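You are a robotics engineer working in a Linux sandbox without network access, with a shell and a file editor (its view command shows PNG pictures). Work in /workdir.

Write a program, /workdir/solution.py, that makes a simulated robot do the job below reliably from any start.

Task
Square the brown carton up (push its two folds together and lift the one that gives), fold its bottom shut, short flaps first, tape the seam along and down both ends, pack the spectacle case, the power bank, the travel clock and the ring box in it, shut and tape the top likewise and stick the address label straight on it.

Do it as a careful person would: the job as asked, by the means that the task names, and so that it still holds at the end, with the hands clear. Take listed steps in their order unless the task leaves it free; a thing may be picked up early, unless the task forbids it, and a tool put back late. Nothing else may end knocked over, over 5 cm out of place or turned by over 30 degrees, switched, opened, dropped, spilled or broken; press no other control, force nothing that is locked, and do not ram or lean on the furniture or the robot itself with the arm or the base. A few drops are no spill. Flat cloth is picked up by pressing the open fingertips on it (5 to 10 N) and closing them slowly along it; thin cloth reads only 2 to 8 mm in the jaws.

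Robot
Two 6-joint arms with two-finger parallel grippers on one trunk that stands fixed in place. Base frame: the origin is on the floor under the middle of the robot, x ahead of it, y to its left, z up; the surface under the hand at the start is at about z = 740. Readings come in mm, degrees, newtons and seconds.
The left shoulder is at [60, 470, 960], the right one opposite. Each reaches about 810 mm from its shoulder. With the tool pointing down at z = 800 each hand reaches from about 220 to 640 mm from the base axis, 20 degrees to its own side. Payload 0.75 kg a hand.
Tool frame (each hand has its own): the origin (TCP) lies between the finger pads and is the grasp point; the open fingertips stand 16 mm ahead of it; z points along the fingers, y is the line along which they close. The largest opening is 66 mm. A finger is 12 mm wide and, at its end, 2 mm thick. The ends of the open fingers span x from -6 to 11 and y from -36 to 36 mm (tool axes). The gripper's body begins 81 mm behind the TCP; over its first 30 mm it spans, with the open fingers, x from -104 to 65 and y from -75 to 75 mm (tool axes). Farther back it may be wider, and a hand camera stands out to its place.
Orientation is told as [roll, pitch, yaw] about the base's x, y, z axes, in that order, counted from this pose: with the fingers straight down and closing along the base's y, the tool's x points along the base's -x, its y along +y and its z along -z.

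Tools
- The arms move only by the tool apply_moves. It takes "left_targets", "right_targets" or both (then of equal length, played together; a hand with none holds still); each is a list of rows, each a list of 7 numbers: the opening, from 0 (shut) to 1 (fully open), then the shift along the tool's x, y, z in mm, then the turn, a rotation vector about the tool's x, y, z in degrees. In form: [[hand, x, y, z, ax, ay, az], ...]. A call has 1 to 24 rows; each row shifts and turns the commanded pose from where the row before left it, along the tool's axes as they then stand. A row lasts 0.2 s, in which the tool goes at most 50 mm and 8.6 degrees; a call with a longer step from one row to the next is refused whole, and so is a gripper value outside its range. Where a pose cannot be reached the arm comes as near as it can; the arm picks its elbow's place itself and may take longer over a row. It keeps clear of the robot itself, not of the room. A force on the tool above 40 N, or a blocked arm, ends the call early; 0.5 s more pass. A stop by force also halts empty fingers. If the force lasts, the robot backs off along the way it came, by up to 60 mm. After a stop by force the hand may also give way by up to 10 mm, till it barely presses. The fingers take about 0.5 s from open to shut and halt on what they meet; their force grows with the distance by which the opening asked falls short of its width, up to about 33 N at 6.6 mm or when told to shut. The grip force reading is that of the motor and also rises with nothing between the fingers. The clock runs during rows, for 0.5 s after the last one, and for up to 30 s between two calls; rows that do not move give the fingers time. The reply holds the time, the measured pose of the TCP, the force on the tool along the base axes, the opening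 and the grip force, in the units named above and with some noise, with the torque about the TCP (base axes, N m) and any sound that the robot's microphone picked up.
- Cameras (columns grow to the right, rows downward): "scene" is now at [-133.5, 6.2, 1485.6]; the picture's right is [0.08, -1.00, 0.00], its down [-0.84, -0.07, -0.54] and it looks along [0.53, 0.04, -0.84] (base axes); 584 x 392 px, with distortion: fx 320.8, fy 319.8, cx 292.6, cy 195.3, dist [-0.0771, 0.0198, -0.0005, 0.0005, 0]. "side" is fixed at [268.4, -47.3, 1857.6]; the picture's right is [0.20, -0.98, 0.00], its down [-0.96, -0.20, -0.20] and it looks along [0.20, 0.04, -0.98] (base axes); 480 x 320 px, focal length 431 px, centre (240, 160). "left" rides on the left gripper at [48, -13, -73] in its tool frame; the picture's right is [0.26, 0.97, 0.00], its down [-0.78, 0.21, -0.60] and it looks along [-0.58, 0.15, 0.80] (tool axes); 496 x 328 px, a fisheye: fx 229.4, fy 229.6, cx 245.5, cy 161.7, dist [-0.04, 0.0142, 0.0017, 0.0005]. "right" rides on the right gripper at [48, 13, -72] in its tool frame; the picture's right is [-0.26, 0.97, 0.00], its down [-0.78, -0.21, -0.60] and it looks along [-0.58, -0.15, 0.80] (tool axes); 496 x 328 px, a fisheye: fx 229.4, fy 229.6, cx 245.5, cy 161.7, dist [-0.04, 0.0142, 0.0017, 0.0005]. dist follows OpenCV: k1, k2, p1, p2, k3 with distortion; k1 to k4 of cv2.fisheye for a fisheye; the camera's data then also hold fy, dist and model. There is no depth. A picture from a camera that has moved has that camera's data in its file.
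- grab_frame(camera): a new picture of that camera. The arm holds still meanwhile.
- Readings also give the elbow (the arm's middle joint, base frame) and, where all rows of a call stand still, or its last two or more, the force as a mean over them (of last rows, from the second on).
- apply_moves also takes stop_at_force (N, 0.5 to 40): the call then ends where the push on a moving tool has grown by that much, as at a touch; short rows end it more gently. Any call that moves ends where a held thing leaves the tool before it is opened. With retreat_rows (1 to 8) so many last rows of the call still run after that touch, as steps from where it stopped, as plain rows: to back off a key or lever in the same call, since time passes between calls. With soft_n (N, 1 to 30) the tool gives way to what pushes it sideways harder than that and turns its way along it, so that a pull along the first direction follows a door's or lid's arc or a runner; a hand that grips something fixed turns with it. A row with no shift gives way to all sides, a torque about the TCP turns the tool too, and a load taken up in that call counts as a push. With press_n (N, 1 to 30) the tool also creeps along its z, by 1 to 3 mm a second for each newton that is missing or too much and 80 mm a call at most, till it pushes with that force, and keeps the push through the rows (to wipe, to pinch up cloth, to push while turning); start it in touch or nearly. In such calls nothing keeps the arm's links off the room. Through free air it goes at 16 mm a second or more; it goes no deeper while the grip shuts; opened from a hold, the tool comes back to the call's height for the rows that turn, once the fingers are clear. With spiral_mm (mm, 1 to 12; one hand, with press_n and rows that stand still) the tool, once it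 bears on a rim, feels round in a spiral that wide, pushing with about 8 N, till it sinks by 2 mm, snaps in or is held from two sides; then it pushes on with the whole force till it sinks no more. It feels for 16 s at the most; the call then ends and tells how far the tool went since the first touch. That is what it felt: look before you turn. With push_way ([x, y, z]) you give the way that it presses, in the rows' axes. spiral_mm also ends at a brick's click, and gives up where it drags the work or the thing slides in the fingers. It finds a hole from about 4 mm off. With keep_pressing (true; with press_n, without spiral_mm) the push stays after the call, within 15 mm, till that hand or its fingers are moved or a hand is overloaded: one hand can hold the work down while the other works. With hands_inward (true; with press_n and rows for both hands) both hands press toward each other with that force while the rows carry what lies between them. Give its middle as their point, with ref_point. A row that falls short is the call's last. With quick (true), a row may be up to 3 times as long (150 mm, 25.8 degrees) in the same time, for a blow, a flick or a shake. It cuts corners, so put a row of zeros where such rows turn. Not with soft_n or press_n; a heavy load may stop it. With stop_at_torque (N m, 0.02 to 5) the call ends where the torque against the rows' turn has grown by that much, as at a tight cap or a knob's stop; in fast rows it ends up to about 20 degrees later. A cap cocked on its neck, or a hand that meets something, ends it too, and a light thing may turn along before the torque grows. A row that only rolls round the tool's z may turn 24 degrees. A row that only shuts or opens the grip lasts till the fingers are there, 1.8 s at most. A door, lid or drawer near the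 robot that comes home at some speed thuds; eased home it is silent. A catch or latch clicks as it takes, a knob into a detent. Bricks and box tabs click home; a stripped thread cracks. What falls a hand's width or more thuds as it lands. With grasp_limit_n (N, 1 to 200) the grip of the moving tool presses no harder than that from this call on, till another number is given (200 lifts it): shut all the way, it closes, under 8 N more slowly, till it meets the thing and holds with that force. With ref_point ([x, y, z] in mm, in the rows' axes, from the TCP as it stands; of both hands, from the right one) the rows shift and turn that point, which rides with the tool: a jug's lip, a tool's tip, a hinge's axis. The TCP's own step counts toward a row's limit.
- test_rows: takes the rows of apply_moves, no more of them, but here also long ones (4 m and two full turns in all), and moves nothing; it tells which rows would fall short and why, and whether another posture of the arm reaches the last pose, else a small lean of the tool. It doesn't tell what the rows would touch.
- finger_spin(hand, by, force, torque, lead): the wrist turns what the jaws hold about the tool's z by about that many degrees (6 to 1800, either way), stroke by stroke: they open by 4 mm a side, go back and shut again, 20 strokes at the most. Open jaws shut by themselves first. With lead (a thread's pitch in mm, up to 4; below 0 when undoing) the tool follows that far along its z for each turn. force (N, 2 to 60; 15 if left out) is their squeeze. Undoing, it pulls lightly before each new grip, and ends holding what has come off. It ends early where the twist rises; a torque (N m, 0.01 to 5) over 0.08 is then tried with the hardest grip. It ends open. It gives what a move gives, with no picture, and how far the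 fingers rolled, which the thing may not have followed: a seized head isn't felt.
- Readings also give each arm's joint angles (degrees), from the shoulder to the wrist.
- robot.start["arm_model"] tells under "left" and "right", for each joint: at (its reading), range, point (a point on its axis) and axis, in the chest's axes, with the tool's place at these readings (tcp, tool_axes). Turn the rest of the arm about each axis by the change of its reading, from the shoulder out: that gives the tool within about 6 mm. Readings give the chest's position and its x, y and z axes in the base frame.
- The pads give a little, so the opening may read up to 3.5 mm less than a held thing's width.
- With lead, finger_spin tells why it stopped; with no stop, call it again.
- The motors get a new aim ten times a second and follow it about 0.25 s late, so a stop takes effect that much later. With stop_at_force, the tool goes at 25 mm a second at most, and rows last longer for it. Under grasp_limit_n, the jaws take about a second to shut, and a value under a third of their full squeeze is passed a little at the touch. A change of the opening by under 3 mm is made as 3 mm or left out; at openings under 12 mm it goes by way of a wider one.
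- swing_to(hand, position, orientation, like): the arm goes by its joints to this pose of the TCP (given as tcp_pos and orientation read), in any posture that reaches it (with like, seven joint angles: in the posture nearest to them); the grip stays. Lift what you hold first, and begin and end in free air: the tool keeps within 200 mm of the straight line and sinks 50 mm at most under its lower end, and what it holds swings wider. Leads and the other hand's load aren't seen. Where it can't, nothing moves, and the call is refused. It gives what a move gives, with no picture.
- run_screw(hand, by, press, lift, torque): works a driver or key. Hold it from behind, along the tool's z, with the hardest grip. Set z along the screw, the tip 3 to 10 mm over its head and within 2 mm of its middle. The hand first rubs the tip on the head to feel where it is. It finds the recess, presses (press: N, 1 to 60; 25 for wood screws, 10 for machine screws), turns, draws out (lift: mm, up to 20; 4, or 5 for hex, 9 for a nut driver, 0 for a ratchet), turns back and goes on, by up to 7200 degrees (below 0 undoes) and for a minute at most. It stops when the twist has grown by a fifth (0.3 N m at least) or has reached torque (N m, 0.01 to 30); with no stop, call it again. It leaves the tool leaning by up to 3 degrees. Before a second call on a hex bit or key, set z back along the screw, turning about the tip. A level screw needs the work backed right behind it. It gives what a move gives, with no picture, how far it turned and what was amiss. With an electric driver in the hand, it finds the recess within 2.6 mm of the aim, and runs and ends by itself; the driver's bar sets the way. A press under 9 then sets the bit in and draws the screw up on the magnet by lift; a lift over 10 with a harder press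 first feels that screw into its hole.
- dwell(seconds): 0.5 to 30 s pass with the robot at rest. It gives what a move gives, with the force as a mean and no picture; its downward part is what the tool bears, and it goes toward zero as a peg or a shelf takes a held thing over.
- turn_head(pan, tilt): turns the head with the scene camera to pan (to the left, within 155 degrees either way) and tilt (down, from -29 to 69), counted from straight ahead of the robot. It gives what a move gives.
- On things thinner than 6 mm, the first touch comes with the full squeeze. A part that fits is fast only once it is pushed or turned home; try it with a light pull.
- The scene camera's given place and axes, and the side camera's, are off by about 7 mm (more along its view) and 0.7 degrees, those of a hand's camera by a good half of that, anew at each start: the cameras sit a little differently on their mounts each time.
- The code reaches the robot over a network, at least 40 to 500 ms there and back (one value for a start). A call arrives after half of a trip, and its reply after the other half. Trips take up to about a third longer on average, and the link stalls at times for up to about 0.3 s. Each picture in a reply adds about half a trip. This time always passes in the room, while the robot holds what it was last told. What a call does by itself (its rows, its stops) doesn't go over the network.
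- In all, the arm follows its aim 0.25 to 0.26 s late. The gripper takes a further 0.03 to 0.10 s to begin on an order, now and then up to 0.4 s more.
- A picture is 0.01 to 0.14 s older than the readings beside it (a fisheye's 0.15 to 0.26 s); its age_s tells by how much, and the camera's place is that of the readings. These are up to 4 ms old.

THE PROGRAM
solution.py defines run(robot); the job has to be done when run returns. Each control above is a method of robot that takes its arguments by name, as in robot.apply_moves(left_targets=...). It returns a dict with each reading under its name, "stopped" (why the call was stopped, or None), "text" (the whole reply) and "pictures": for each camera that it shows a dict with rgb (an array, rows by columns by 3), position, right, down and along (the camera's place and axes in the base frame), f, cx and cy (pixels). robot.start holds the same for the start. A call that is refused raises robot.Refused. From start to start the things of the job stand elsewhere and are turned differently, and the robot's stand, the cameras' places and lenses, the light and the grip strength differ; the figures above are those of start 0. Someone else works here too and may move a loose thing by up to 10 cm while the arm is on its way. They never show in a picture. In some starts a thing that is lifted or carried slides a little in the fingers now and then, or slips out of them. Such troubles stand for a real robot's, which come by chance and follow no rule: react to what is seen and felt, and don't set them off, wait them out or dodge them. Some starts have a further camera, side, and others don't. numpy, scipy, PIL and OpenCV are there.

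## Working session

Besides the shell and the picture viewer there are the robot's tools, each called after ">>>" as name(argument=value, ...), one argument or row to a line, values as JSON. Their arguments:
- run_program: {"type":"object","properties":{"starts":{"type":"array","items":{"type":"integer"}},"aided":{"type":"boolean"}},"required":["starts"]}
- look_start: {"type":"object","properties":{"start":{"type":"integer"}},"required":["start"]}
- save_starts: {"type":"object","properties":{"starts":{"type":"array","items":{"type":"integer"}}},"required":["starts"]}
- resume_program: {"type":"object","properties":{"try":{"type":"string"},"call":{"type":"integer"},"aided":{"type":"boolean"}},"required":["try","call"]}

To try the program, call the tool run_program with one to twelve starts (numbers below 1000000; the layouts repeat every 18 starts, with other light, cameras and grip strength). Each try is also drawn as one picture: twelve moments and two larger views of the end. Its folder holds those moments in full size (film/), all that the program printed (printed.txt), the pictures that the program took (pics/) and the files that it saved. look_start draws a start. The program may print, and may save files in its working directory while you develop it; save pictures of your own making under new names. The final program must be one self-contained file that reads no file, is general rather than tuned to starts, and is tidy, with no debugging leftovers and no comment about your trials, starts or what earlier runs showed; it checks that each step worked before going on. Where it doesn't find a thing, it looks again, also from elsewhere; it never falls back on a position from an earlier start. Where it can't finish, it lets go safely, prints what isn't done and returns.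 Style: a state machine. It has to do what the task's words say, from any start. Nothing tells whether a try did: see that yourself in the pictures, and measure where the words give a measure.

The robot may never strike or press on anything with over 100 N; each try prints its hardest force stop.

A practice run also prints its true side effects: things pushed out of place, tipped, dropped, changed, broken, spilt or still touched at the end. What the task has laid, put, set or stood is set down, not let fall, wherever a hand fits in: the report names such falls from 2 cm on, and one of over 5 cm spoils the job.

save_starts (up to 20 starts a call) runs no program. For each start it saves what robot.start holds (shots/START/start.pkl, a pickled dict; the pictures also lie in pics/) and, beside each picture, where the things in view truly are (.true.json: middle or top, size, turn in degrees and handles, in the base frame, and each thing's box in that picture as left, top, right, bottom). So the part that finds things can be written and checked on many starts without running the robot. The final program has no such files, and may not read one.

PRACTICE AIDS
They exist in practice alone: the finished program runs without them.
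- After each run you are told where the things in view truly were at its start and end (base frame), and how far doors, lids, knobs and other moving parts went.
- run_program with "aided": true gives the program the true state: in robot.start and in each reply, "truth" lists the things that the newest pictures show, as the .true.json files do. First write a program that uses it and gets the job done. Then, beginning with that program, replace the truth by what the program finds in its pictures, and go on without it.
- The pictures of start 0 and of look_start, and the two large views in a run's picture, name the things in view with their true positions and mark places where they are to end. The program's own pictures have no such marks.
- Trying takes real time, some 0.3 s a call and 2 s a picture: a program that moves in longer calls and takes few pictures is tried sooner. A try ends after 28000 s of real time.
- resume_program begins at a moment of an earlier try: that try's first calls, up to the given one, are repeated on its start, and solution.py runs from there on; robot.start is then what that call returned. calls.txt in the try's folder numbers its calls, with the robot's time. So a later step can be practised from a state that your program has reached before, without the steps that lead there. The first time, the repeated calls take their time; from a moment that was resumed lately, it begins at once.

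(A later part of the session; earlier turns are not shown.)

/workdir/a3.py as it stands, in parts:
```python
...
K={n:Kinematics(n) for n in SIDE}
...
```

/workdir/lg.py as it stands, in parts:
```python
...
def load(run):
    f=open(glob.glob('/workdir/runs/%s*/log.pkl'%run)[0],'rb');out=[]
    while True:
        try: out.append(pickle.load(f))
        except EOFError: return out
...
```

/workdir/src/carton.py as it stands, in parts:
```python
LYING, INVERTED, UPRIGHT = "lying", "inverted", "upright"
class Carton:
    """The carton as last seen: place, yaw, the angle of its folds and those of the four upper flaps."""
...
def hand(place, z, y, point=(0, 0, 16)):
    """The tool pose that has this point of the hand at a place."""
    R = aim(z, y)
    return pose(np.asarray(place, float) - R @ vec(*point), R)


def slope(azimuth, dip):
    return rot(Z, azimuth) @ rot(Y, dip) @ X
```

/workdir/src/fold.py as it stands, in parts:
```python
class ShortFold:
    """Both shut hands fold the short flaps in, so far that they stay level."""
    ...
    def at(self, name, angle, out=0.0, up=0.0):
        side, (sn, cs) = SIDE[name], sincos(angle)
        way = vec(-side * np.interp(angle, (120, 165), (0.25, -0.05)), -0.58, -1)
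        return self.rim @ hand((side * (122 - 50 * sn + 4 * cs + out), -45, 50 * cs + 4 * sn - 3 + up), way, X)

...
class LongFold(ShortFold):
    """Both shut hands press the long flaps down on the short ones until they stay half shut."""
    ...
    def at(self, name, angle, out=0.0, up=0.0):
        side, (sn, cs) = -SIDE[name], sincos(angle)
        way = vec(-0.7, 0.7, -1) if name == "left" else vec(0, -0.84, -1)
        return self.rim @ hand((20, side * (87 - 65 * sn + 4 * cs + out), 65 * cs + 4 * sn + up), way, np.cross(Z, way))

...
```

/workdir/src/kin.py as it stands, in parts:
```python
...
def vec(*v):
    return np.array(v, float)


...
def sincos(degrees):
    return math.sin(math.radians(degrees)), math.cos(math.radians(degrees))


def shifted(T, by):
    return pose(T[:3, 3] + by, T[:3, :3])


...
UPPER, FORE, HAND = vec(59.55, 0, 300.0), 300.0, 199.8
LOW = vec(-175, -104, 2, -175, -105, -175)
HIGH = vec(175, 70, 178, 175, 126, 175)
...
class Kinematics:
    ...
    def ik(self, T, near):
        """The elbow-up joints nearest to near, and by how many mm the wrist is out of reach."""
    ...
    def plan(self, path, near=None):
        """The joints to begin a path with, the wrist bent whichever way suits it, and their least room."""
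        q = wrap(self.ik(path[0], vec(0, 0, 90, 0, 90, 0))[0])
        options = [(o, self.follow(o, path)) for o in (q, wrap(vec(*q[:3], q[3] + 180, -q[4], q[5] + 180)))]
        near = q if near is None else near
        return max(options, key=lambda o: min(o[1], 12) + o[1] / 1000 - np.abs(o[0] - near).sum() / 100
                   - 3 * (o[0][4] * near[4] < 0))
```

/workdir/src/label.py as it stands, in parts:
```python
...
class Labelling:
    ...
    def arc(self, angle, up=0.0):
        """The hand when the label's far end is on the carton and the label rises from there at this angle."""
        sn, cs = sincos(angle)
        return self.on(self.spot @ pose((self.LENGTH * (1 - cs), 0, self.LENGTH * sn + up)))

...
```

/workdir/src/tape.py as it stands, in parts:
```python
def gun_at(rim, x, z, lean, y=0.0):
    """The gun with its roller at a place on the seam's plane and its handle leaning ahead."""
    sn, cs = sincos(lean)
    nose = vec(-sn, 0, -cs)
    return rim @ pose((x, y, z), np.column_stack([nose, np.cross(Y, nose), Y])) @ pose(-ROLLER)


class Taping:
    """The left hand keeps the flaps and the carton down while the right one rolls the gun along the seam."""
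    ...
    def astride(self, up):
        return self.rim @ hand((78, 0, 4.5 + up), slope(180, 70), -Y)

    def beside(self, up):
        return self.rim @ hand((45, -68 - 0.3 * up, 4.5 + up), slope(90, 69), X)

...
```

```bash
cd /workdir; cat tl.sh; cat src/dbg.py
```

```text
#!/bin/bash
# tl.sh RUN N : tape log, compact
grep '^#\|heard\|tape \[' runs/$1/notes.txt | sed 's/  */ /g;s/\[ /[/g;s/\[0 0\]//;s/ rip/r/g;s/ snap/S/g;s/[][]//g' | head -${2:-100} | cut -c1-44 | paste -d'|' - - -
import pickle, glob, os, json
np.set_printoptions(precision=1, suppress=True, linewidth=200)
class Spy:
    def __init__(s, robot):
        s.r = robot; s.start = robot.start; s.Refused = robot.Refused; s.n = 0; s.t = robot.start['t']
        s.truth = robot.start.get('truth'); s.log = []; s.pics = []; s.moved = robot.start; s.at = 0
    def __getattr__(s, k):
        f = getattr(s.r, k)
        def g(**a):
            r = f(**a); s.n += 1; s.t = r.get('t', s.t); s.truth = r.get('truth', s.truth); s.last = r
            if 'left_tcp_pos' in r: s.moved = r; s.at = s.n
            for line in r['text'].split('\n'):
                if any(w in line.split(':')[0] for w in ('sound', 'hear', 'micro', 'note')) and 'rip' not in line and 'snap' not in line: print('   !!', s.n, line[:70])
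            s.log.append((s.n, k, a, {x: v for x, v in r.items() if x not in ('pictures', 'truth')} | {n: dict(command=m.command, goal=m.q_goal - m.offset, lead=m.lead, load=m.load, trim=m.trim.copy()) for n, m in s.b.arms.items()})); pickle.dump(s.log[-1], open('log.pkl', 'ab'))
            s.log.clear()
            return r
        return g
def T_(spy, name):
    for t in spy.truth or []:
        if t['name'] == name or t['name'] == 'brown carton ' + name: return t
def freeze(o):
    if isinstance(o,dict): return {k:freeze(v) for k,v in o.items()}
    if isinstance(o,(list,tuple)): return type(o)(freeze(v) for v in o)
    if type(o).__name__=='Good': return {'__g':o.name}
    if type(o).__name__ in globals() and hasattr(o,'__dict__') and not isinstance(o,np.ndarray): return {'__c':type(o).__name__,**{k:freeze(v) for k,v in o.__dict__.items() if k not in('robot','body','left','right','arm')}}
    return o
def thaw(o,into=None):
    if isinstance(o,dict):
        if '__g' in o: return [g for g in GOODS if g.name==o['__g']][0]
        d={k:thaw(v) for k,v in o.items() if k!='__c'}
        if '__c' not in o: return d
        x=into or object.__new__(globals()[o['__c']]);x.__dict__.update(d);return x
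    return type(o)(thaw(v) for v in o) if isinstance(o,(list,tuple)) else o
def restore(j,c):
    b=j.body;fresh=dict(b.obstacles);thaw(c['job'],j);thaw(c['body'],b);b.left,b.right=b.arms['left'],b.arms['right'];b.obstacles.update(fresh);j.packing and j.packing.__dict__.update(body=b,arm=b.left);j.visits=collections.Counter(j.visits);j.mishaps=collections.Counter(j.mishaps);j.labelling and j.labelling.__dict__.update(body=b,arm=b.right);j.gun=j.gun if type(j.gun) is Gun else Gun(b);j.gun.__dict__.update(body=b,arm=b.right);b.card={k:v if np.ndim(v) else vec(.21,v,4.86) for k,v in b.card.items()}
def note(*a): print(*a,file=open('notes.txt','a'))
def save(j,name):
    b=j.body;spy=b.robot
    pickle.dump(dict(t=spy.moved['t'],n=spy.at,job=freeze(j),body=freeze(b),name=name,tcp=spy.moved['right_tcp_pos']+spy.moved['left_tcp_pos']),open('k_%s_%d.pkl'%(name,spy.at),'wb'))
    note('==',name,spy.at)
def begin(robot):
    spy=Spy(robot);j=Job(spy);spy.b=j.body
    if type(robot).__name__=='Mock': robot.body=j.body;robot.job=j;globals()['is_taped']=lambda *a:True;Taping.roller=lambda s:((inv(s.rim)@s.body.right.goal@s.body.right.grasp@np.r_[ROLLER,1])[:3:2],vec(0,0))
    if spy.t==0: return j,'start'
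    best=None
    for f in [robot.file] if type(robot).__name__=='Mock' else sorted(glob.glob('/workdir/runs/*/k_*.pkl'),reverse=True):
        try: c=pickle.load(open(f,'rb'))
        except Exception: continue
        d=abs(c['t']-spy.t)+np.linalg.norm(np.subtract(c['tcp'],list(robot.start['right_tcp_pos'])+list(robot.start['left_tcp_pos'])))
        if best is None or d<best[0]-.05: best=(d,f,c)
    d,f,c=best;assert d<14,'NO CHECKPOINT';restore(j,c);spy.n=spy.at=c['n'];j.body.update(robot.start);world(j.body,j.carton)
    print('resumed',f[14:],round(d,1));return j,c['name']
def steps(j,state,until,most=44):
    for _ in range(most):
        if not state or state in until.split(): break
        j.visits[state]+=1
        try: state=getattr(j,state)()
        except Failed as e: print('FAILED',state,e,'call',j.body.robot.n);return
        save(j,state)
    return state
def REP(j,*look,show=0): return reporter(j.body,look,show)
def true_flat(truth):
    t={t['name'][13:]:t for t in truth if t['name'].startswith('brown')}
    yaw=t['inside']['yaw'];return np.r_[vec(*t['inside']['top'][:2])+rot(Z,yaw+90)[:2,:2]@vec(45,-85),yaw+90]
def tr(b):
    d={t['name'][13:]:t for t in b.robot.truth or [] if t['name'].startswith('brown')};c=T_(b.robot,'brown carton')
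    return ' '.join('%g'%d[k]['now'] for k in ('left wall','right wall') if k in d)[:5],c and (np.round(c['centre']).astype(int).tolist(),round(c['yaw']),round(c['tilt']))
def reporter(b,look=(),show=True):
    def rep(s):
        if s in look: b.look('scene')
        if show or s in look: print('#%d'%b.robot.n,s if isinstance(s,str) else round(s),*['%s F%s'%(a.lag().round().astype(int),a.force.round().astype(int)) for a in b.arms.values()],*(tr(b) if s in look else()))
    return rep
def world(b,c):
    if type(b.robot.r).__name__=='Mock': b.robot.r.world=c.boxes()
def gaze(b,n,target,eye,ignore=()):
    a=b.arms[n];P=Picture(b.robot.start['pictures'][n]) if 0 else None
    C=vec(48,13*-SIDE[n],-72.5);d=unit(vec(-.72,0,.7));target=vec(*target);w=unit(target-eye);opts=[]
    for k in range(0,360,20):
        R=aim(w,rot(w,k)@np.cross(w,vec(.3,.5,.8)))@aim(unit(vec(-.35,.12*SIDE[n],.93)),Y).T;T=pose(eye-R@C,R);opts.append((min(b.rate(n,[T],ignore),20)-T[2,2],k,T))
    r,k,T=max(opts,key=lambda o:o[0]);print('gaze',round(r));b.travel(grip={n:1},**{n:T});return b.look(n)
def tight(b,arm,way,spare):
    p,q=min(zip(way,way[1:]),key=lambda l:spare(*l));keys=list(b.obstacles)
    c,k,s=min((b.clearance(arm,s,[o for o in keys if o!=k]),k,tuple(s)) for s in np.linspace(p,q,20) for k in keys)
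    (print if c<8 else note)('TIGHT',b.robot.n,arm.name,round(spare(p,q)),k,round(c),np.round(s).astype(int))
```

```bash
cd /workdir; for s in 54 55 56 57 63 66 67 69; do echo -n "$s: "; awk '/== (tape|lay_gun)/{f=1} /== (check|take_gun|flip)/{f=0} f&&/seat/' runs/095_start$s/notes.txt | sed -E 's/ +/ /g; s/seat//' | tr '\n' ' ' | cut -c1-300; echo -n ' || '; grep seat runs/095_start$s/printed.txt | sed -E 's/ +/ /g; s/seat//' | tr '\n' ' '| cut -c1-250; echo; done; ./tl.sh 095_start57 36; sed -n 1,200p src/see.py | sed -n '/^class Fit/,/^def [a-z]/p'
```

```text
54:   [-0.2 -1.6 -0.1] 0.45/55   [ 0.2 -0.3 0.2] 0.48/60   [ 0.3 -1.4 -0.4] 0.54/68   [ 0.6 -1.4 -0.4] 0.57/73 
 ||   [ 4. -0.3 -13.6] 0.38/45   [ 3.2 -0.5 -14.1] 0.40/47   [ 3.8 -0.1 -13.6] 0.37/45   [ 3.5 -0.2 -13.8] 0.37/44 

55:   [-0.2 0.7 0.6] 0.45/56   [-0.6 0.5 0.7] 0.46/60   [ 0.1 -1.5 -0.3] 0.44/56   [ 0.3 -0.3 -0.2] 0.40/50 
 ||   [ 3.2 0.2 -14.9] 0.41/48   [ 4.8 1. -15. ] 0.40/49   [ 3.9 2.2 -14.2] 0.36/43   [ 2.6 -0. -13.9] 0.32/37 

56:   [0. 5.3 4.9] 0.47/61   [ 4.2 -1.8 -3.6] 0.50/70   [-0.8 6.6 5. ] 0.43/60   [ 5.4 -2.5 -3.6] 0.42/58 
 || 
57:   [ 1.3 -2.2 -1.4] 0.45/50   [ 1.8 -2.5 -1.9] 0.45/48   [ 2. -2.7 -2.1] 0.57/64   [ 0.3 -1.5 -1. ] 0.56/65 
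 ||   [ 10.4 3.7 -10.9] 0.52/68   [ 9.6 4.5 -10.7] 0.52/68   [ 9.8 3.8 -10. ] 0.40/53 

63:   [-1.3 1. 0.4] 0.50/67   [-0.3 0.6 0.2] 0.44/58   [-0.3 -0.5 -0.8] 0.49/66   [-0.1 0.8 0.4] 0.48/63 
 ||   [ 6.1 1.3 -22.4] 0.35/45   [11.3 -1.1 0.9] 0.63/83 

66:   [-1. 3.6 2.1] 0.37/47 
 ||   [ 11.3 1.6 -17.1] 0.51/69   [0.4 2.4 2.9] 0.35/44   [ 12.2 1.4 -16.4] 0.37/51 

67:   [-0.1 3.8 3.5] 0.58/70   [ 4.5 -1.3 -3. ] 0.48/62   [0.2 3.6 1.3] 0.50/58   [ 5.4 0.7 -4.3] 0.46/56 
 || 
69:   [0.5 0.9 3. ] 0.36/45   [ 5.2 -0.8 -5.4] 0.54/61   [ 0.4 -2.1 -0.9] 0.60/68   [ 4.4 2.2 -4.1] 0.40/48 
 || 
#217 -148 -52 -32 -149 -53 |#218 -137 -52 -32 -138 -57 |#219 -136 -52 -32 -136 -56 
#220 -136 -49 -32 -128 -52 -11 -7|#221 -128 -44 -32 -123 -48 -18 -11|#222 -123 -25 -32 -117 -32 -28 -17r
#223 -117 -2 -32 -113 -10 -33 -20|#224 -113 22 -32 -110 14 -37 -23|#225 -136 4 -32 -138 3 
#227 -113 10 5 -126 11 |#228 -99 10 5 -120 13 Sr|#229 -91 10 5 -114 13 
#230 -91 12 5 -113 12 -15 2|#231 -20 13 8 -26 14 -69 11|#279 -148 -52 -32 -148 -51 
#280 -137 -52 -32 -139 -55 |#281 -136 -52 -32 -136 -54 |#282 -136 -51 -32 -127 -53 -13 -8
#283 -127 -45 -32 -122 -47 -20 -13|#284 -122 -26 -32 -116 -31 -29 -18|#285 -116 -2 -32 -112 -8 -35 -21
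#286 -112 21 -32 -109 15 -41 -25|#287 -136 4 -32 -136 4 |#289 -113 10 5 -128 13 r
#290 -97 10 5 -99 18 r|#291 -97 12 5 -97 18 |#292 -20 13 8 -22 18 rr
#298 120 13 12 116 18 rrrr|#299 121 13 25 127 12 |#301 132 -7 60 136 -8 
#302 136 -8 60 133 -7 |#303 133 -9 60 122 -9 9 -15r|#304 122 2 60 116 0 16 -28
#305 116 2 60 113 0 18 -30|#306 113 -9 60 110 -12 21 -35r|#307 110 -16 60 107 -17 22 -36
class Fit:
    """Fits a model's outline to views; model(x) gives its boxes and the cameras' poses, or None for those.

    A view is a picture, how like the thing each of its pixels is and, if only some boxes are so, their numbers.
    """

    def __init__(self, model, views, start, spread, reaches=(12, 6, 3, 3), extra=lambda x: []):
        self.model, self.views, self.extra = model, views, extra
        self.x, spread = vec(*start), vec(*spread)
        prior = self.x.copy()
        for reach in reaches:
            self.measure(reach)
            base = self.misses(self.x)
            J = np.column_stack([(self.misses(self.x + 0.02 * d) - base) / 0.02 for d in np.diag(spread)])
            step = np.zeros(len(spread))
            for scale in np.geomspace(reach / 2, max(0.5, reach / 8), 6):
                weight = 2 / (1 + ((base + J @ step) / scale) ** 2) / max(1.0, scale) ** 2
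                H = J.T @ (J * weight[:, None]) + np.eye(len(spread))
                step = np.linalg.solve(H, (prior - self.x) / spread - J.T @ (weight * base))
            self.x += step * spread
        self.doubt = spread * np.sqrt(np.diag(np.linalg.inv(H)))
        self.errors = self.misses(self.x)
        self.agreed = int((np.abs(self.errors) < 1.2).sum())
        self.share = self.agreed / max(self.expected, 1)

    def measure(self, reach):
        boxes, cameras = self.model(self.x)
        self.marks, self.expected = [], 0
        for i, (picture, likeness, *chosen) in enumerate(self.views):
            picture.T = picture.T if cameras is None else cameras[i]
            parts = np.array(chosen or range(len(boxes)))
            owner, local, pixel, normal = outline(picture, [boxes[k] for k in parts], 7.0 if picture.fisheye else 4.0)
            owner = parts[owner]
            offset, step = find_edges(picture, likeness, pixel, normal, reach) if len(owner) else (owner, owner)
            keep = step > 0.35
            self.expected += (step != 0).sum()
            self.marks.append((owner[keep], local[keep], (pixel + offset[:, None] * normal)[keep], normal[keep]))

    def misses(self, x):
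        boxes, cameras = self.model(x)
        frames = np.array([F for F, _ in boxes])
        misses = [self.extra(x)]
        for i, (owner, local, pixel, normal) in enumerate(self.marks):
            points = np.einsum("nij,nj->ni", frames[owner, :3, :3], local) + frames[owner, :3, 3]
            seen = self.views[i][0].project(points, None if cameras is None else cameras[i])
            misses.append(((seen - pixel) * normal).sum(1))
        return np.concatenate(misses)


def search(view, boxes, centre, reach, turn, step=8.0):
```

```bash
cd /workdir; for s in 56 66; do echo $s; ./tl.sh 095_start$s 32; done; grep -h "tape \[" runs/095_start57/notes.txt; grep -v seat runs/095_start57/printed.txt | head -20
```

```text
56
#213 -148 -52 -32 -148 -53 |#214 -137 -52 -32 -136 -57 |#215 -136 -52 -32 -134 -56 
#216 -134 -49 -32 -128 -53 -2 -1|#217 -128 -48 -32 -123 -52 -9 -5|#218 -123 -30 -32 -119 -40 -15 -9r
#219 -119 -6 -32 -118 -17 -15 -9r|#220 -118 15 -32 -117 4 -15 -9r|#221 -136 4 -32 -135 2 
#223 -113 10 5 -122 12 |#224 -103 10 5 -105 13 r|#225 -103 12 5 -105 13 
#226 -20 13 8 -20 13 rr|#232 120 13 12 116 14 rrrr|#233 121 13 25 125 11 
#235 132 -7 60 134 -12 |#236 136 -8 60 133 -11 |#237 133 -6 60 124 -11 3 -5r
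#238 124 0 60 118 -6 7 -12|#239 118 -8 60 114 -13 9 -15|#240 114 -20 60 114 -23 11 -18r
#241 114 -32 60 113 -35 11 -18|#242 113 -31 50 110 -39 14 -16S|#243 165 -52 30 166 -58 
#244 190 60 16 191 56 | heard rrrrrrrrrrrrs| tape 23 20 21 21 20 22 22 21 21 21 20
 tape 20 21 21| tape 22 20 24|#528 -148 -52 -32 -147 -53 
#529 -137 -52 -32 -135 -54 |#530 -136 -52 -32 -134 -54 r|
66
#224 -148 -52 -32 -149 -52 |#225 -137 -52 -32 -138 -54 |#226 -136 -52 -32 -133 -55 
#227 -133 -50 -32 -123 -51 -11 -7|#228 -123 -46 -32 -119 -50 -17 -11|#229 -119 -26 -32 -113 -34 -28 -17
#230 -113 -1 -32 -110 -9 -32 -19r|#231 -110 22 -32 -109 12 -35 -21r|#232 -136 4 -32 -136 4 
#234 -113 10 5 -126 11 |#235 -99 10 5 -103 16 r|#236 -99 12 5 -102 16 
#237 -20 13 8 -21 16 rr|#243 120 13 12 116 17 rrrr|#244 121 13 25 126 13 
#246 132 -7 60 136 -8 |#247 136 -8 60 135 -10 |#248 135 -7 60 124 -9 6 -11r
#249 124 1 60 119 -3 13 -22|#250 119 -1 60 116 -5 17 -28|#251 116 -9 60 114 -10 19 -32r
#252 114 -20 60 112 -21 20 -32|#253 112 -19 50 110 -27 27 -31S|#254 165 -52 30 166 -56 
#255 190 60 16 192 59 | heard rrrrrrrrrrrs| tape 22 22 22 22 21 22 21 21 21 20 21
 tape 20 19 18| tape 22 21 21|#552 -148 -52 -32 -149 -55 
#553 -137 -52 -32 -137 -56 |#554 -136 -52 -32 -135 -56 r|
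  tape [20 20 20 20 20 19 18 19 19 19 18]
  tape [21 18 19]
  tape [1 0 1]
  tape [21 19 20 20 19 19 18 21 18 18 19]
  tape [21 20 17]
  tape [ 0  0 -1]
FAILED tape: the tape gun is not in the hand 231
FAILED check_tape: the tape does not lie all along the seam and down both ends 334
ROOM right 2 [ 19.  59.  23.  46. 102. 157.]
FAILED check_tape: the tape does not lie all along the seam and down both ends 426
ROOM right -5 [ 14.  48.  28.  48.  82. -39.]
LIMIT right [ 12.6  56.6  22.6  53.8  85.3 -35.3] 1
461 row 5 (right hand): the force on the tool passed its limit at 40 N (the readings are
462 row 13 (right hand): the force on the tool passed its limit at 40 N (the readings ar
FAILED tape: an arm was stopped 462
TIGHT 466 right -11 carton -2 [ 10  47  39  55  78 -27]
468 row 3 (right hand): the force on the tool passed its limit at 40 N (the readings are
FAILED lay_gun: an arm was stopped 468
TIGHT 470 right -13 carton 3 [ 12  58  30  54  82 -37]
471 row 3 (right hand): the force on the tool passed its limit at 40 N (the readings are
FAILED lay_gun: an arm was stopped 471
TIGHT 473 right -14 carton 2 [ 11  53  34  54  80 -31]
475 row 3 (right hand): the force on the tool passed its limit at 40 N (the readings are
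FAILED lay_gun: an arm was stopped 475
TIGHT 477 right -10 carton 5 [ 12  60  30  53  81 -36]
478 row 3 (right hand): the force on the tool passed its limit at 40 N (the readings are
```

```bash
cd /workdir; cat > a4.py <<'E'
from a3 import *
import a3
def per(name,path):
    k=K[name];q,room=k.plan(path);o=[]
    for T in path:
        q=k.ik(T,q)[0];o.append('%d/%d/%d'%(np.linalg.norm(UPPER)+FORE-np.linalg.norm(T[:3,3]-HAND*T[:3,2]-k.shoulder),abs(q[4]),min(*(q-LOW),*(HIGH-q))))
    return ' '.join(o)
C=((-168,-30,-25),(-146,-52,-38),(-136,-4,-38),(-134,15,-24),(-113,10,5),(120,13,12),(134,1,60),(136,-54,60),(165,-52,30),(170,35,12))
for b in [(358,-90,143.5),(355,-100,143.5)]:
  for st in (INVERTED,UPRIGHT):
    c=Carton(st,*b);print(b,st)
    g=hand((45,0,3),slope(0,90-57),-Y,(0,0,0))
    print(' T',per('right',[gun_at(c.rim,*p)@g for p in C]))
    w=ShortFold(None,c);print(' S',per('left',[w.at('left',-10,18,55)]+w.arc(0,146)['left'][::2]+[w.at('left',146)]))
    w=Taping.__new__(Taping);w.rim=c.rim
    print(' H',per('left',[w.astride(75),w.astride(0),shifted(w.astride(40), w.rim[:3, :3] @ (20, -90, 0)),w.beside(35),w.beside(0),w.beside(60)]))
    w=LongFold(None,c);print(' L',per('right',[w.at('right',-10,18,55)]+w.arc(0,90)['right'][::2]+[w.at('right',90)]))
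E
python3 a4.py
```

```text
(358, -90, 143.5) inverted
 T 34/86/35 31/89/27 21/94/28 35/87/38 91/65/60 85/71/54 25/100/24 37/96/23 72/79/45 55/80/45
 S 45/102/23 48/96/29 26/98/26 21/96/21 28/93/20 19/100/16
 H 45/76/39 75/63/38 116/61/52 26/88/29 36/82/28 18/94/28
 L 270/40/54 285/28/50 265/27/55 253/24/57 252/20/58 256/17/57
(358, -90, 143.5) upright
 T 64/74/35 51/81/24 48/84/28 73/74/42 141/49/63 134/57/61 44/94/22 48/91/17 103/69/42 104/65/57
 S 77/89/36 72/84/31 47/86/24 37/85/18 40/83/15 29/90/11
 H 77/62/38 96/50/33 146/47/47 51/75/27 55/70/25 46/78/29
 L 326/23/41 328/10/41 304/9/46 287/7/50 279/3/51 279/1/51
(355, -100, 143.5) inverted
 T 38/86/37 35/90/28 25/94/30 39/87/38 98/64/61 93/71/54 34/99/26 46/95/25 80/78/47 62/79/46
 S 37/104/21 40/98/27 18/101/23 12/100/18 20/95/17 11/103/12
 H 38/78/37 67/64/36 109/62/51 21/90/27 30/83/26 13/95/26
 L 276/41/52 293/29/48 273/27/53 262/24/55 261/19/55 265/16/55
(355, -100, 143.5) upright
 T 69/74/36 55/81/25 52/84/29 77/74/43 148/49/64 143/56/63 53/93/24 58/90/19 112/68/44 113/64/59
 S 68/91/34 63/86/29 39/88/22 28/87/16 31/85/13 20/92/8
 H 69/63/36 87/52/32 139/48/46 45/75/26 50/71/23 41/79/27
 L 334/23/39 337/10/39 313/9/44 296/7/48 289/2/49 289/0/49
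```

```bash
cd /workdir; cat > a5.py <<'E'
from a3 import *
def per(name,path):
    k=K[name];q,room=k.plan(path);o=[]
    for T in path:
        q=k.ik(T,q)[0];o.append((np.linalg.norm(UPPER)+FORE-np.linalg.norm(T[:3,3]-HAND*T[:3,2]-k.shoulder),abs(q[4]),min(*(q-LOW),*(HIGH-q))))
    return '%d/%d/%d'%tuple(np.min(o,0))+'%+d'%np.sign(q[4])
C=((-168,-30,-25),(-146,-52,-38),(-136,-4,-38),(-134,15,-24),(-113,10,5),(120,13,12),(134,1,60),(136,-54,60),(165,-52,30),(170,35,12))
def sf(rim,angle,m,fl,out=0,up=0):
    sn,cs=sincos(angle);way=vec(-np.interp(angle,(120,165),(0.25,-0.05)),-0.58*m,-1)
    return rim@hand((122-50*sn+4*cs+out,-45*m,50*cs+4*sn-3+up),way,fl*X)
def lf(rim,angle,way,out=0,up=0):
    sn,cs=sincos(angle)
    return rim@hand((20,(87-65*sn+4*cs+out),65*cs+4*sn+up),way,np.cross(Z,way))
for b in [(364,-100,143)]:
  for st in (INVERTED,UPRIGHT):
    c=Carton(st,*b);print(b,st)
    for t in (36,40,57): print(' T',t,per('right',[gun_at(c.rim,*p)@hand((45,0,3),slope(0,90-t),-Y,(0,0,0)) for p in C]),end='')
    print()
    for m,fl in ((1,1),(-1,1),(-1,-1)): print(' S',m,fl,per('left',[sf(c.rim,-10,m,fl,18,55)]+[sf(c.rim,a,m,fl) for a in np.linspace(0,146,8)]),end='')
    print()
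    for way in ((0,-.84,-1),(.3,-.8,-1),(.5,-.75,-1),(.7,-.7,-1),(-.4,-.8,-1),(0,-.55,-1)): print(' L',way,per('right',[lf(c.rim,-10,way,18,55)]+[lf(c.rim,a,way) for a in np.linspace(0,90,8)]),end='')
    print()
    for az,dip in ((90,69),(90,60),(120,65)):
        bes=lambda up:c.rim@hand((45,-68-.3*up,4.5+up),slope(az,dip),X)
        print(' B',az,dip,per('left',[bes(35),bes(0),bes(45)]),end='')
    print()
E
python3 a5.py
```

```text
(364, -100, 143) inverted
 T 36 88/36/37+1 T 40 75/41/35+1 T 57 20/65/25+1
 S 1 1 9/95/11+1 S -1 1 69/53/30+1 S -1 -1 69/53/30+1
 L (0, -0.84, -1) 255/17/49+1 L (0.3, -0.8, -1) 246/27/51+1 L (0.5, -0.75, -1) 232/38/54+1 L (0.7, -0.7, -1) 217/48/57+1 L (-0.4, -0.8, -1) 243/31/52+1 L (0, -0.55, -1) 213/34/59+1
 B 90 69 12/86/24+1 B 90 60 22/81/26+1 B 120 65 55/63/36+1
(364, -100, 143) upright
 T 36 111/23/29-1 T 40 99/27/27+1 T 57 46/49/19+1
 S 1 1 19/85/8+1 S -1 1 80/43/23+1 S -1 -1 80/43/23+1
 L (0, -0.84, -1) 283/0/40+1 L (0.3, -0.8, -1) 272/19/42+1 L (0.5, -0.75, -1) 256/31/45+1 L (0.7, -0.7, -1) 238/41/49+1 L (-0.4, -0.8, -1) 268/24/43+1 L (0, -0.55, -1) 244/19/49+1
 B 90 69 37/73/21+1 B 90 60 45/70/22+1 B 120 65 82/51/31+1
```

```bash
cd /workdir; head -16 runs/095_start63/printed.txt | cut -c1-110; grep -n "==" runs/095_start63/notes.txt | tail -3; cat lg.py; python3 lg.py 095_start63 203 222 r | cut -c1-150
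```

```text
  seat [  6.1   1.3 -22.4] 0.35/45
  seat [11.3 -1.1  0.9] 0.63/83
263 row 8 (right hand): the force on the tool passed its limit at 40 N (the readings are
267 row 3 (right hand): the force on the tool passed its limit at 45 N (the readings are
270 row 6 (right hand): the force on the tool passed its limit at 40 N (the readings are
FAILED lay_gun: something is in the tape gun's place 270
279 row 3 (right hand): the force on the tool passed its limit at 40 N (the readings are
283 row 4 (right hand): the force on the tool passed its limit at 42 N (the readings are
FAILED lay_gun: something is in the tape gun's place 283
293 row 3 (right hand): the force on the tool passed its limit at 40 N (the readings are
296 row 5 (right hand): the force on the tool passed its limit at 40 N (the readings are
FAILED lay_gun: something is in the tape gun's place 296
306 row 3 (right hand): the force on the tool passed its limit at 40 N (the readings are
309 row 5 (right hand): the force on the tool changed by as much as was asked; the comma
FAILED lay_gun: something is in the tape gun's place 309
317 row 3 (right hand): the force on the tool passed its limit at 40 N (the readings are
39:== take_gun 189
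45:== tape 208
74:== lay_gun 257
import pickle,sys,glob,numpy as np
def load(run):
    f=open(glob.glob('/workdir/runs/%s*/log.pkl'%run)[0],'rb');out=[]
    while True:
        try: out.append(pickle.load(f))
        except EOFError: return out
if __name__=='__main__':
    np.set_printoptions(precision=1,suppress=True,linewidth=200)
    for n,k,a,r in load(sys.argv[1]):
        if int(sys.argv[2])<=n<=int(sys.argv[3]) and k!='grab_frame':
            print(n,k,*[(h[0],len(a.get(h+'_targets',[])),r[h+'_tcp_pos'],r[h+'_contact_force'],r[h+'_width'],r[h+'_joint angles'] if sys.argv[5:] else '') for h in('left','right') if h[0] in sys.argv[4]],r['stopped'] or '')
203 apply_moves ('r', 3, [352.8, -490.4, 765.6], [-4.3, 1.9, 0.1], 65.5, '') 
204 apply_moves ('r', 3, [355.4, -489.8, 766.1], [-1.0, -0.1, -0.7], 65.5, '') 
205 apply_moves ('r', 3, [354.2, -488.7, 765.6], [0.2, -0.8, -1.5], 65.5, '') 
206 apply_moves ('r', 6, [354.3, -488.7, 765.7], [0.1, 0.8, 0.1], 22.0, '') 
207 apply_moves ('r', 7, [354.6, -488.4, 795.3], [2.1, -1.1, -5.9], 22.0, '') 
208 apply_moves ('r', 9, [355.3, -488.0, 885.4], [0.6, 1.5, -7.1], 22.0, '') 
209 apply_moves ('r', 13, [314.9, -477.3, 951.0], [6.3, -0.8, -2.9], 22.0, '') 
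210 apply_moves ('r', 24, [458.8, -374.7, 1135.8], [-10.1, 0.1, -8.5], 22.0, '') 
211 apply_moves ('r', 15, [488.1, -290.7, 1241.3], [-3.8, -1.2, -7.4], 22.0, '') 
212 apply_moves ('r', 15, [588.3, -204.6, 1065.4], [-9.7, -2.0, -9.0], 22.0, '') 
213 dwell ('r', 0, [588.4, -204.6, 1065.9], [-9.4, -1.2, -8.8], 22.0, '') 
215 apply_moves ('r', 0, [589.1, -204.4, 1067.9], [-5.2, -1.2, -6.5], 22.0, '') 
217 apply_moves ('r', 0, [589.2, -204.3, 1068.3], [-3.5, -1.0, -6.2], 22.0, '') 
218 apply_moves ('r', 0, [589.2, -204.4, 1068.6], [-3.4, -0.7, -5.7], 22.0, '') 
219 apply_moves ('r', 0, [589.2, -204.3, 1068.9], [-2.1, -1.0, -5.6], 22.0, '') 
220 apply_moves ('r', 0, [589.2, -204.3, 1069.1], [-2.2, -0.4, -5.3], 22.0, '') 
221 apply_moves ('r', 0, [589.4, -204.2, 1069.3], [-1.7, -0.1, -5.2], 22.0, '') 
222 apply_moves ('r', 0, [589.4, -204.2, 1069.4], [-1.5, -0.1, -5.5], 22.0, '') 
```

```bash
cd /workdir; python3 lg.py 095_start63 257 272 r j| cut -c1-190; python3 mont.py 2>&1 | head -3; cat mont.py; ls runs/095_start63/pics | sed -n '28,40p' | tr '\n' ' '
```

```text
257 apply_moves ('r', 0, [192.8, 67.7, 1183.8], [-0.4, -10.9, -11.3], 24.4, [86.7, 24.6, 0.0, 41.6, -30.9, 83.0, 20.3]) 
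258 apply_moves ('r', 24, [430.0, -112.2, 1174.0], [12.9, 12.2, 5.5], 22.0, [42.3, 6.5, 0.0, 69.4, 5.1, 63.3, 53.4]) 
259 apply_moves ('r', 22, [512.5, -344.5, 1193.5], [4.6, 0.3, -1.9], 22.0, [4.7, -7.9, 0.0, 91.6, 36.1, 48.3, 80.7]) 
260 apply_moves ('r', 17, [353.2, -491.8, 896.4], [4.9, -1.8, -4.0], 22.0, [-21.4, -6.7, 0.0, 136.0, 35.4, 48.6, 81.0]) 
261 dwell ('r', 0, [353.1, -491.8, 896.4], [5.0, -1.3, -4.2], 22.0, [-21.4, -6.7, 0.0, 136.0, 35.4, 48.6, 81.0]) 
263 apply_moves ('r', 9, [347.1, -489.9, 841.4], [-0.7, 0.0, -5.0], 22.0, [-23.6, 2.7, 0.0, 140.9, 48.0, 40.7, 64.5]) stopped in row 8 (right hand): the force on the tool passed its limit at
264 apply_moves ('r', 16, [349.6, -491.6, 832.8], [7.2, 13.5, 1.9], 22.0, [-24.3, 4.8, 0.0, 141.5, 52.3, 39.2, 60.2]) 
265 apply_moves ('r', 3, [349.1, -491.8, 832.3], [6.5, 24.8, 2.9], 22.0, [-24.4, 4.8, 0.0, 141.5, 52.2, 39.1, 59.9]) 
266 apply_moves ('r', 3, [348.5, -491.7, 832.0], [9.8, 32.2, 10.3], 22.0, [-24.4, 4.9, 0.0, 141.5, 52.1, 39.2, 59.8]) 
267 apply_moves ('r', 3, [347.7, -490.3, 831.7], [-3.0, 6.5, -3.4], 22.0, [-24.2, 4.9, 0.0, 141.6, 51.9, 39.3, 60.2]) stopped in row 3 (right hand): the force on the tool passed its limit at
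268 apply_moves ('r', 15, [349.0, -491.5, 830.6], [5.5, 16.1, 4.2], 22.0, [-24.4, 5.2, 0.0, 141.5, 52.4, 39.0, 59.9]) 
269 apply_moves ('r', 3, [347.8, -491.3, 830.1], [10.8, 23.2, 3.0], 22.0, [-24.4, 5.1, 0.0, 141.7, 52.4, 38.9, 59.3]) 
270 apply_moves ('r', 24, [347.6, -490.9, 824.9], [-2.2, 4.6, -3.9], 22.0, [-24.3, 6.2, 0.0, 142.0, 53.7, 38.1, 58.1]) stopped in row 6 (right hand): the force on the tool passed its limit a
271 apply_moves ('r', 10, [369.8, -495.4, 862.7], [0.3, 12.6, -11.7], 22.0, [-23.6, -0.3, 0.0, 140.7, 54.5, 38.2, 61.2]) 
272 apply_moves ('r', 9, [392.6, -498.8, 907.5], [-1.0, 20.3, -19.2], 21.8, [-22.8, -6.5, 0.0, 138.4, 55.6, 38.3, 63.3]) 
Traceback (most recent call last):
  File "/workdir/mont.py", line 14, in <module>
    mont(sys.argv[4:],sys.argv[1],int(sys.argv[2]),float(sys.argv[3]))
import sys,cv2,numpy as np
def mont(files,out,cols,scale=1.0,labels=None):
    ims=[cv2.imread(f) if isinstance(f,str) else f for f in files]
    ims=[cv2.resize(i,None,fx=scale,fy=scale,interpolation=cv2.INTER_CUBIC if scale>1 else cv2.INTER_AREA) for i in ims]
    h=max(i.shape[0] for i in ims);w=max(i.shape[1] for i in ims)
    rows=(len(ims)+cols-1)//cols
    M=np.zeros((rows*h,cols*w,3),np.uint8)
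    for k,i in enumerate(ims):
        r,c=divmod(k,cols);M[r*h:r*h+i.shape[0],c*w:c*w+i.shape[1]]=i
        l=labels[k] if labels else (files[k][-28:] if isinstance(files[k],str) else str(k))
        cv2.putText(M,l,(c*w+3,r*h+12),0,0.4,(0,255,255),1)
    cv2.imwrite(out,M)
if __name__=='__main__':
    mont(sys.argv[4:],sys.argv[1],int(sys.argv[2]),float(sys.argv[3]))
050_right.png 055_right.json 055_right.png 059_right.json 059_right.png 063_right.json 063_right.png 066_scene.json 066_scene.png 068_scene.json 068_scene.png 072_scene.json 072_scene.png 
```

```bash
cd /workdir; ls runs/095_start63/film runs/095_start63 | tr '\n' ' ' | cut -c1-700; python3 - <<'E'
from lg import *
for n,k,a,r in load('095_start63'):
    if n in (206,260,263,264,266,270): print(n,r['right_tcp_pos'],r['right_orientation'],r['right_ft_torque'],r['right_elbow'])
E
python3 mont.py /tmp/m.png 2 1.2 runs/095_start63/pics/262_right.png runs/095_start63/pics/214_right.png
```

```text
runs/095_start63: calls.txt film film.png k_bench_139.pkl k_bench_152.pkl k_fold_long_169.pkl k_fold_short_152.pkl k_lay_gun_257.pkl k_square_108.pkl k_square_52.pkl k_square_76.pkl k_stand_108.pkl k_stand_124.pkl k_stand_139.pkl k_take_gun_189.pkl k_tape_208.pkl log.pkl notes.txt pics printed.txt solution.py  runs/095_start63/film: 00_0s.png 01_38s.png 02_96s.png 03_119s.png 04_161s.png 05_249s.png 06_316s.png 07_430s.png 08_463s.png 09_524s.png 10_650s.png 11_730s.png 
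206 [354.3, -488.7, 765.7] [0.7, 27.1, -125.8] [-0.41, 0.02, -0.11] [203.1, -524.0, 1225.1]
260 [353.2, -491.8, 896.4] [0.8, 26.8, -125.7] [-0.27, 0.29, 0.15] [81.9, -479.1, 1265.2]
263 [347.1, -489.9, 841.4] [-0.9, 29.6, -126.9] [-0.47, 0.05, -0.17] [127.7, -500.0, 1257.1]
264 [349.6, -491.6, 832.8] [-0.6, 30.7, -127.9] [-1.66, 1.0, -0.71] [137.2, -504.9, 1253.9]
266 [348.5, -491.7, 832.0] [-0.6, 30.6, -127.4] [-3.89, 1.9, -1.47] [137.2, -504.9, 1253.9]
270 [347.6, -490.9, 824.9] [-0.8, 30.5, -127.7] [-0.36, -0.02, -0.21] [143.0, -508.0, 1251.9][ WARN:0@0.007] global loadsave.cpp:275 findDecoder imread_('runs/095_start63/pics/262_right.png'): can't open/read file: check file path/integrity
[ WARN:0@0.007] global loadsave.cpp:275 findDecoder imread_('runs/095_start63/pics/214_right.png'): can't open/read file: check file path/integrity
Traceback (most recent call last):
  File "/workdir/mont.py", line 14, in <module>
    mont(sys.argv[4:],sys.argv[1],int(sys.argv[2]),float(sys.argv[3]))
    ~~~~^^^^^^^^^^^^^^^^^^^^^^^^^^^^^^^^^^^^^^^^^^^^^^^^^^^^^^^^^^^^^^
  File "/workdir/mont.py", line 4, in mont
    ims=[cv2.resize(i,None,fx=scale,fy=scale,interpolation=cv2.INTER_CUBIC if scale>1 else cv2.INTER_AREA) for i in ims]
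         ~~~~~~~~~~^^^^^^^^^^^^^^^^^^^^^^^^^^^^^^^^^^^^^^^^^^^^^^^^^^^^^^^^^^^^^^^^^^^^^^^^^^^^^^^^^^^^^^^
cv2.error: OpenCV(4.12.0) /io/opencv/modules/imgproc/src/resize.cpp:4208: error: (-215:Assertion failed) !ssize.empty() in function 'resize'
```

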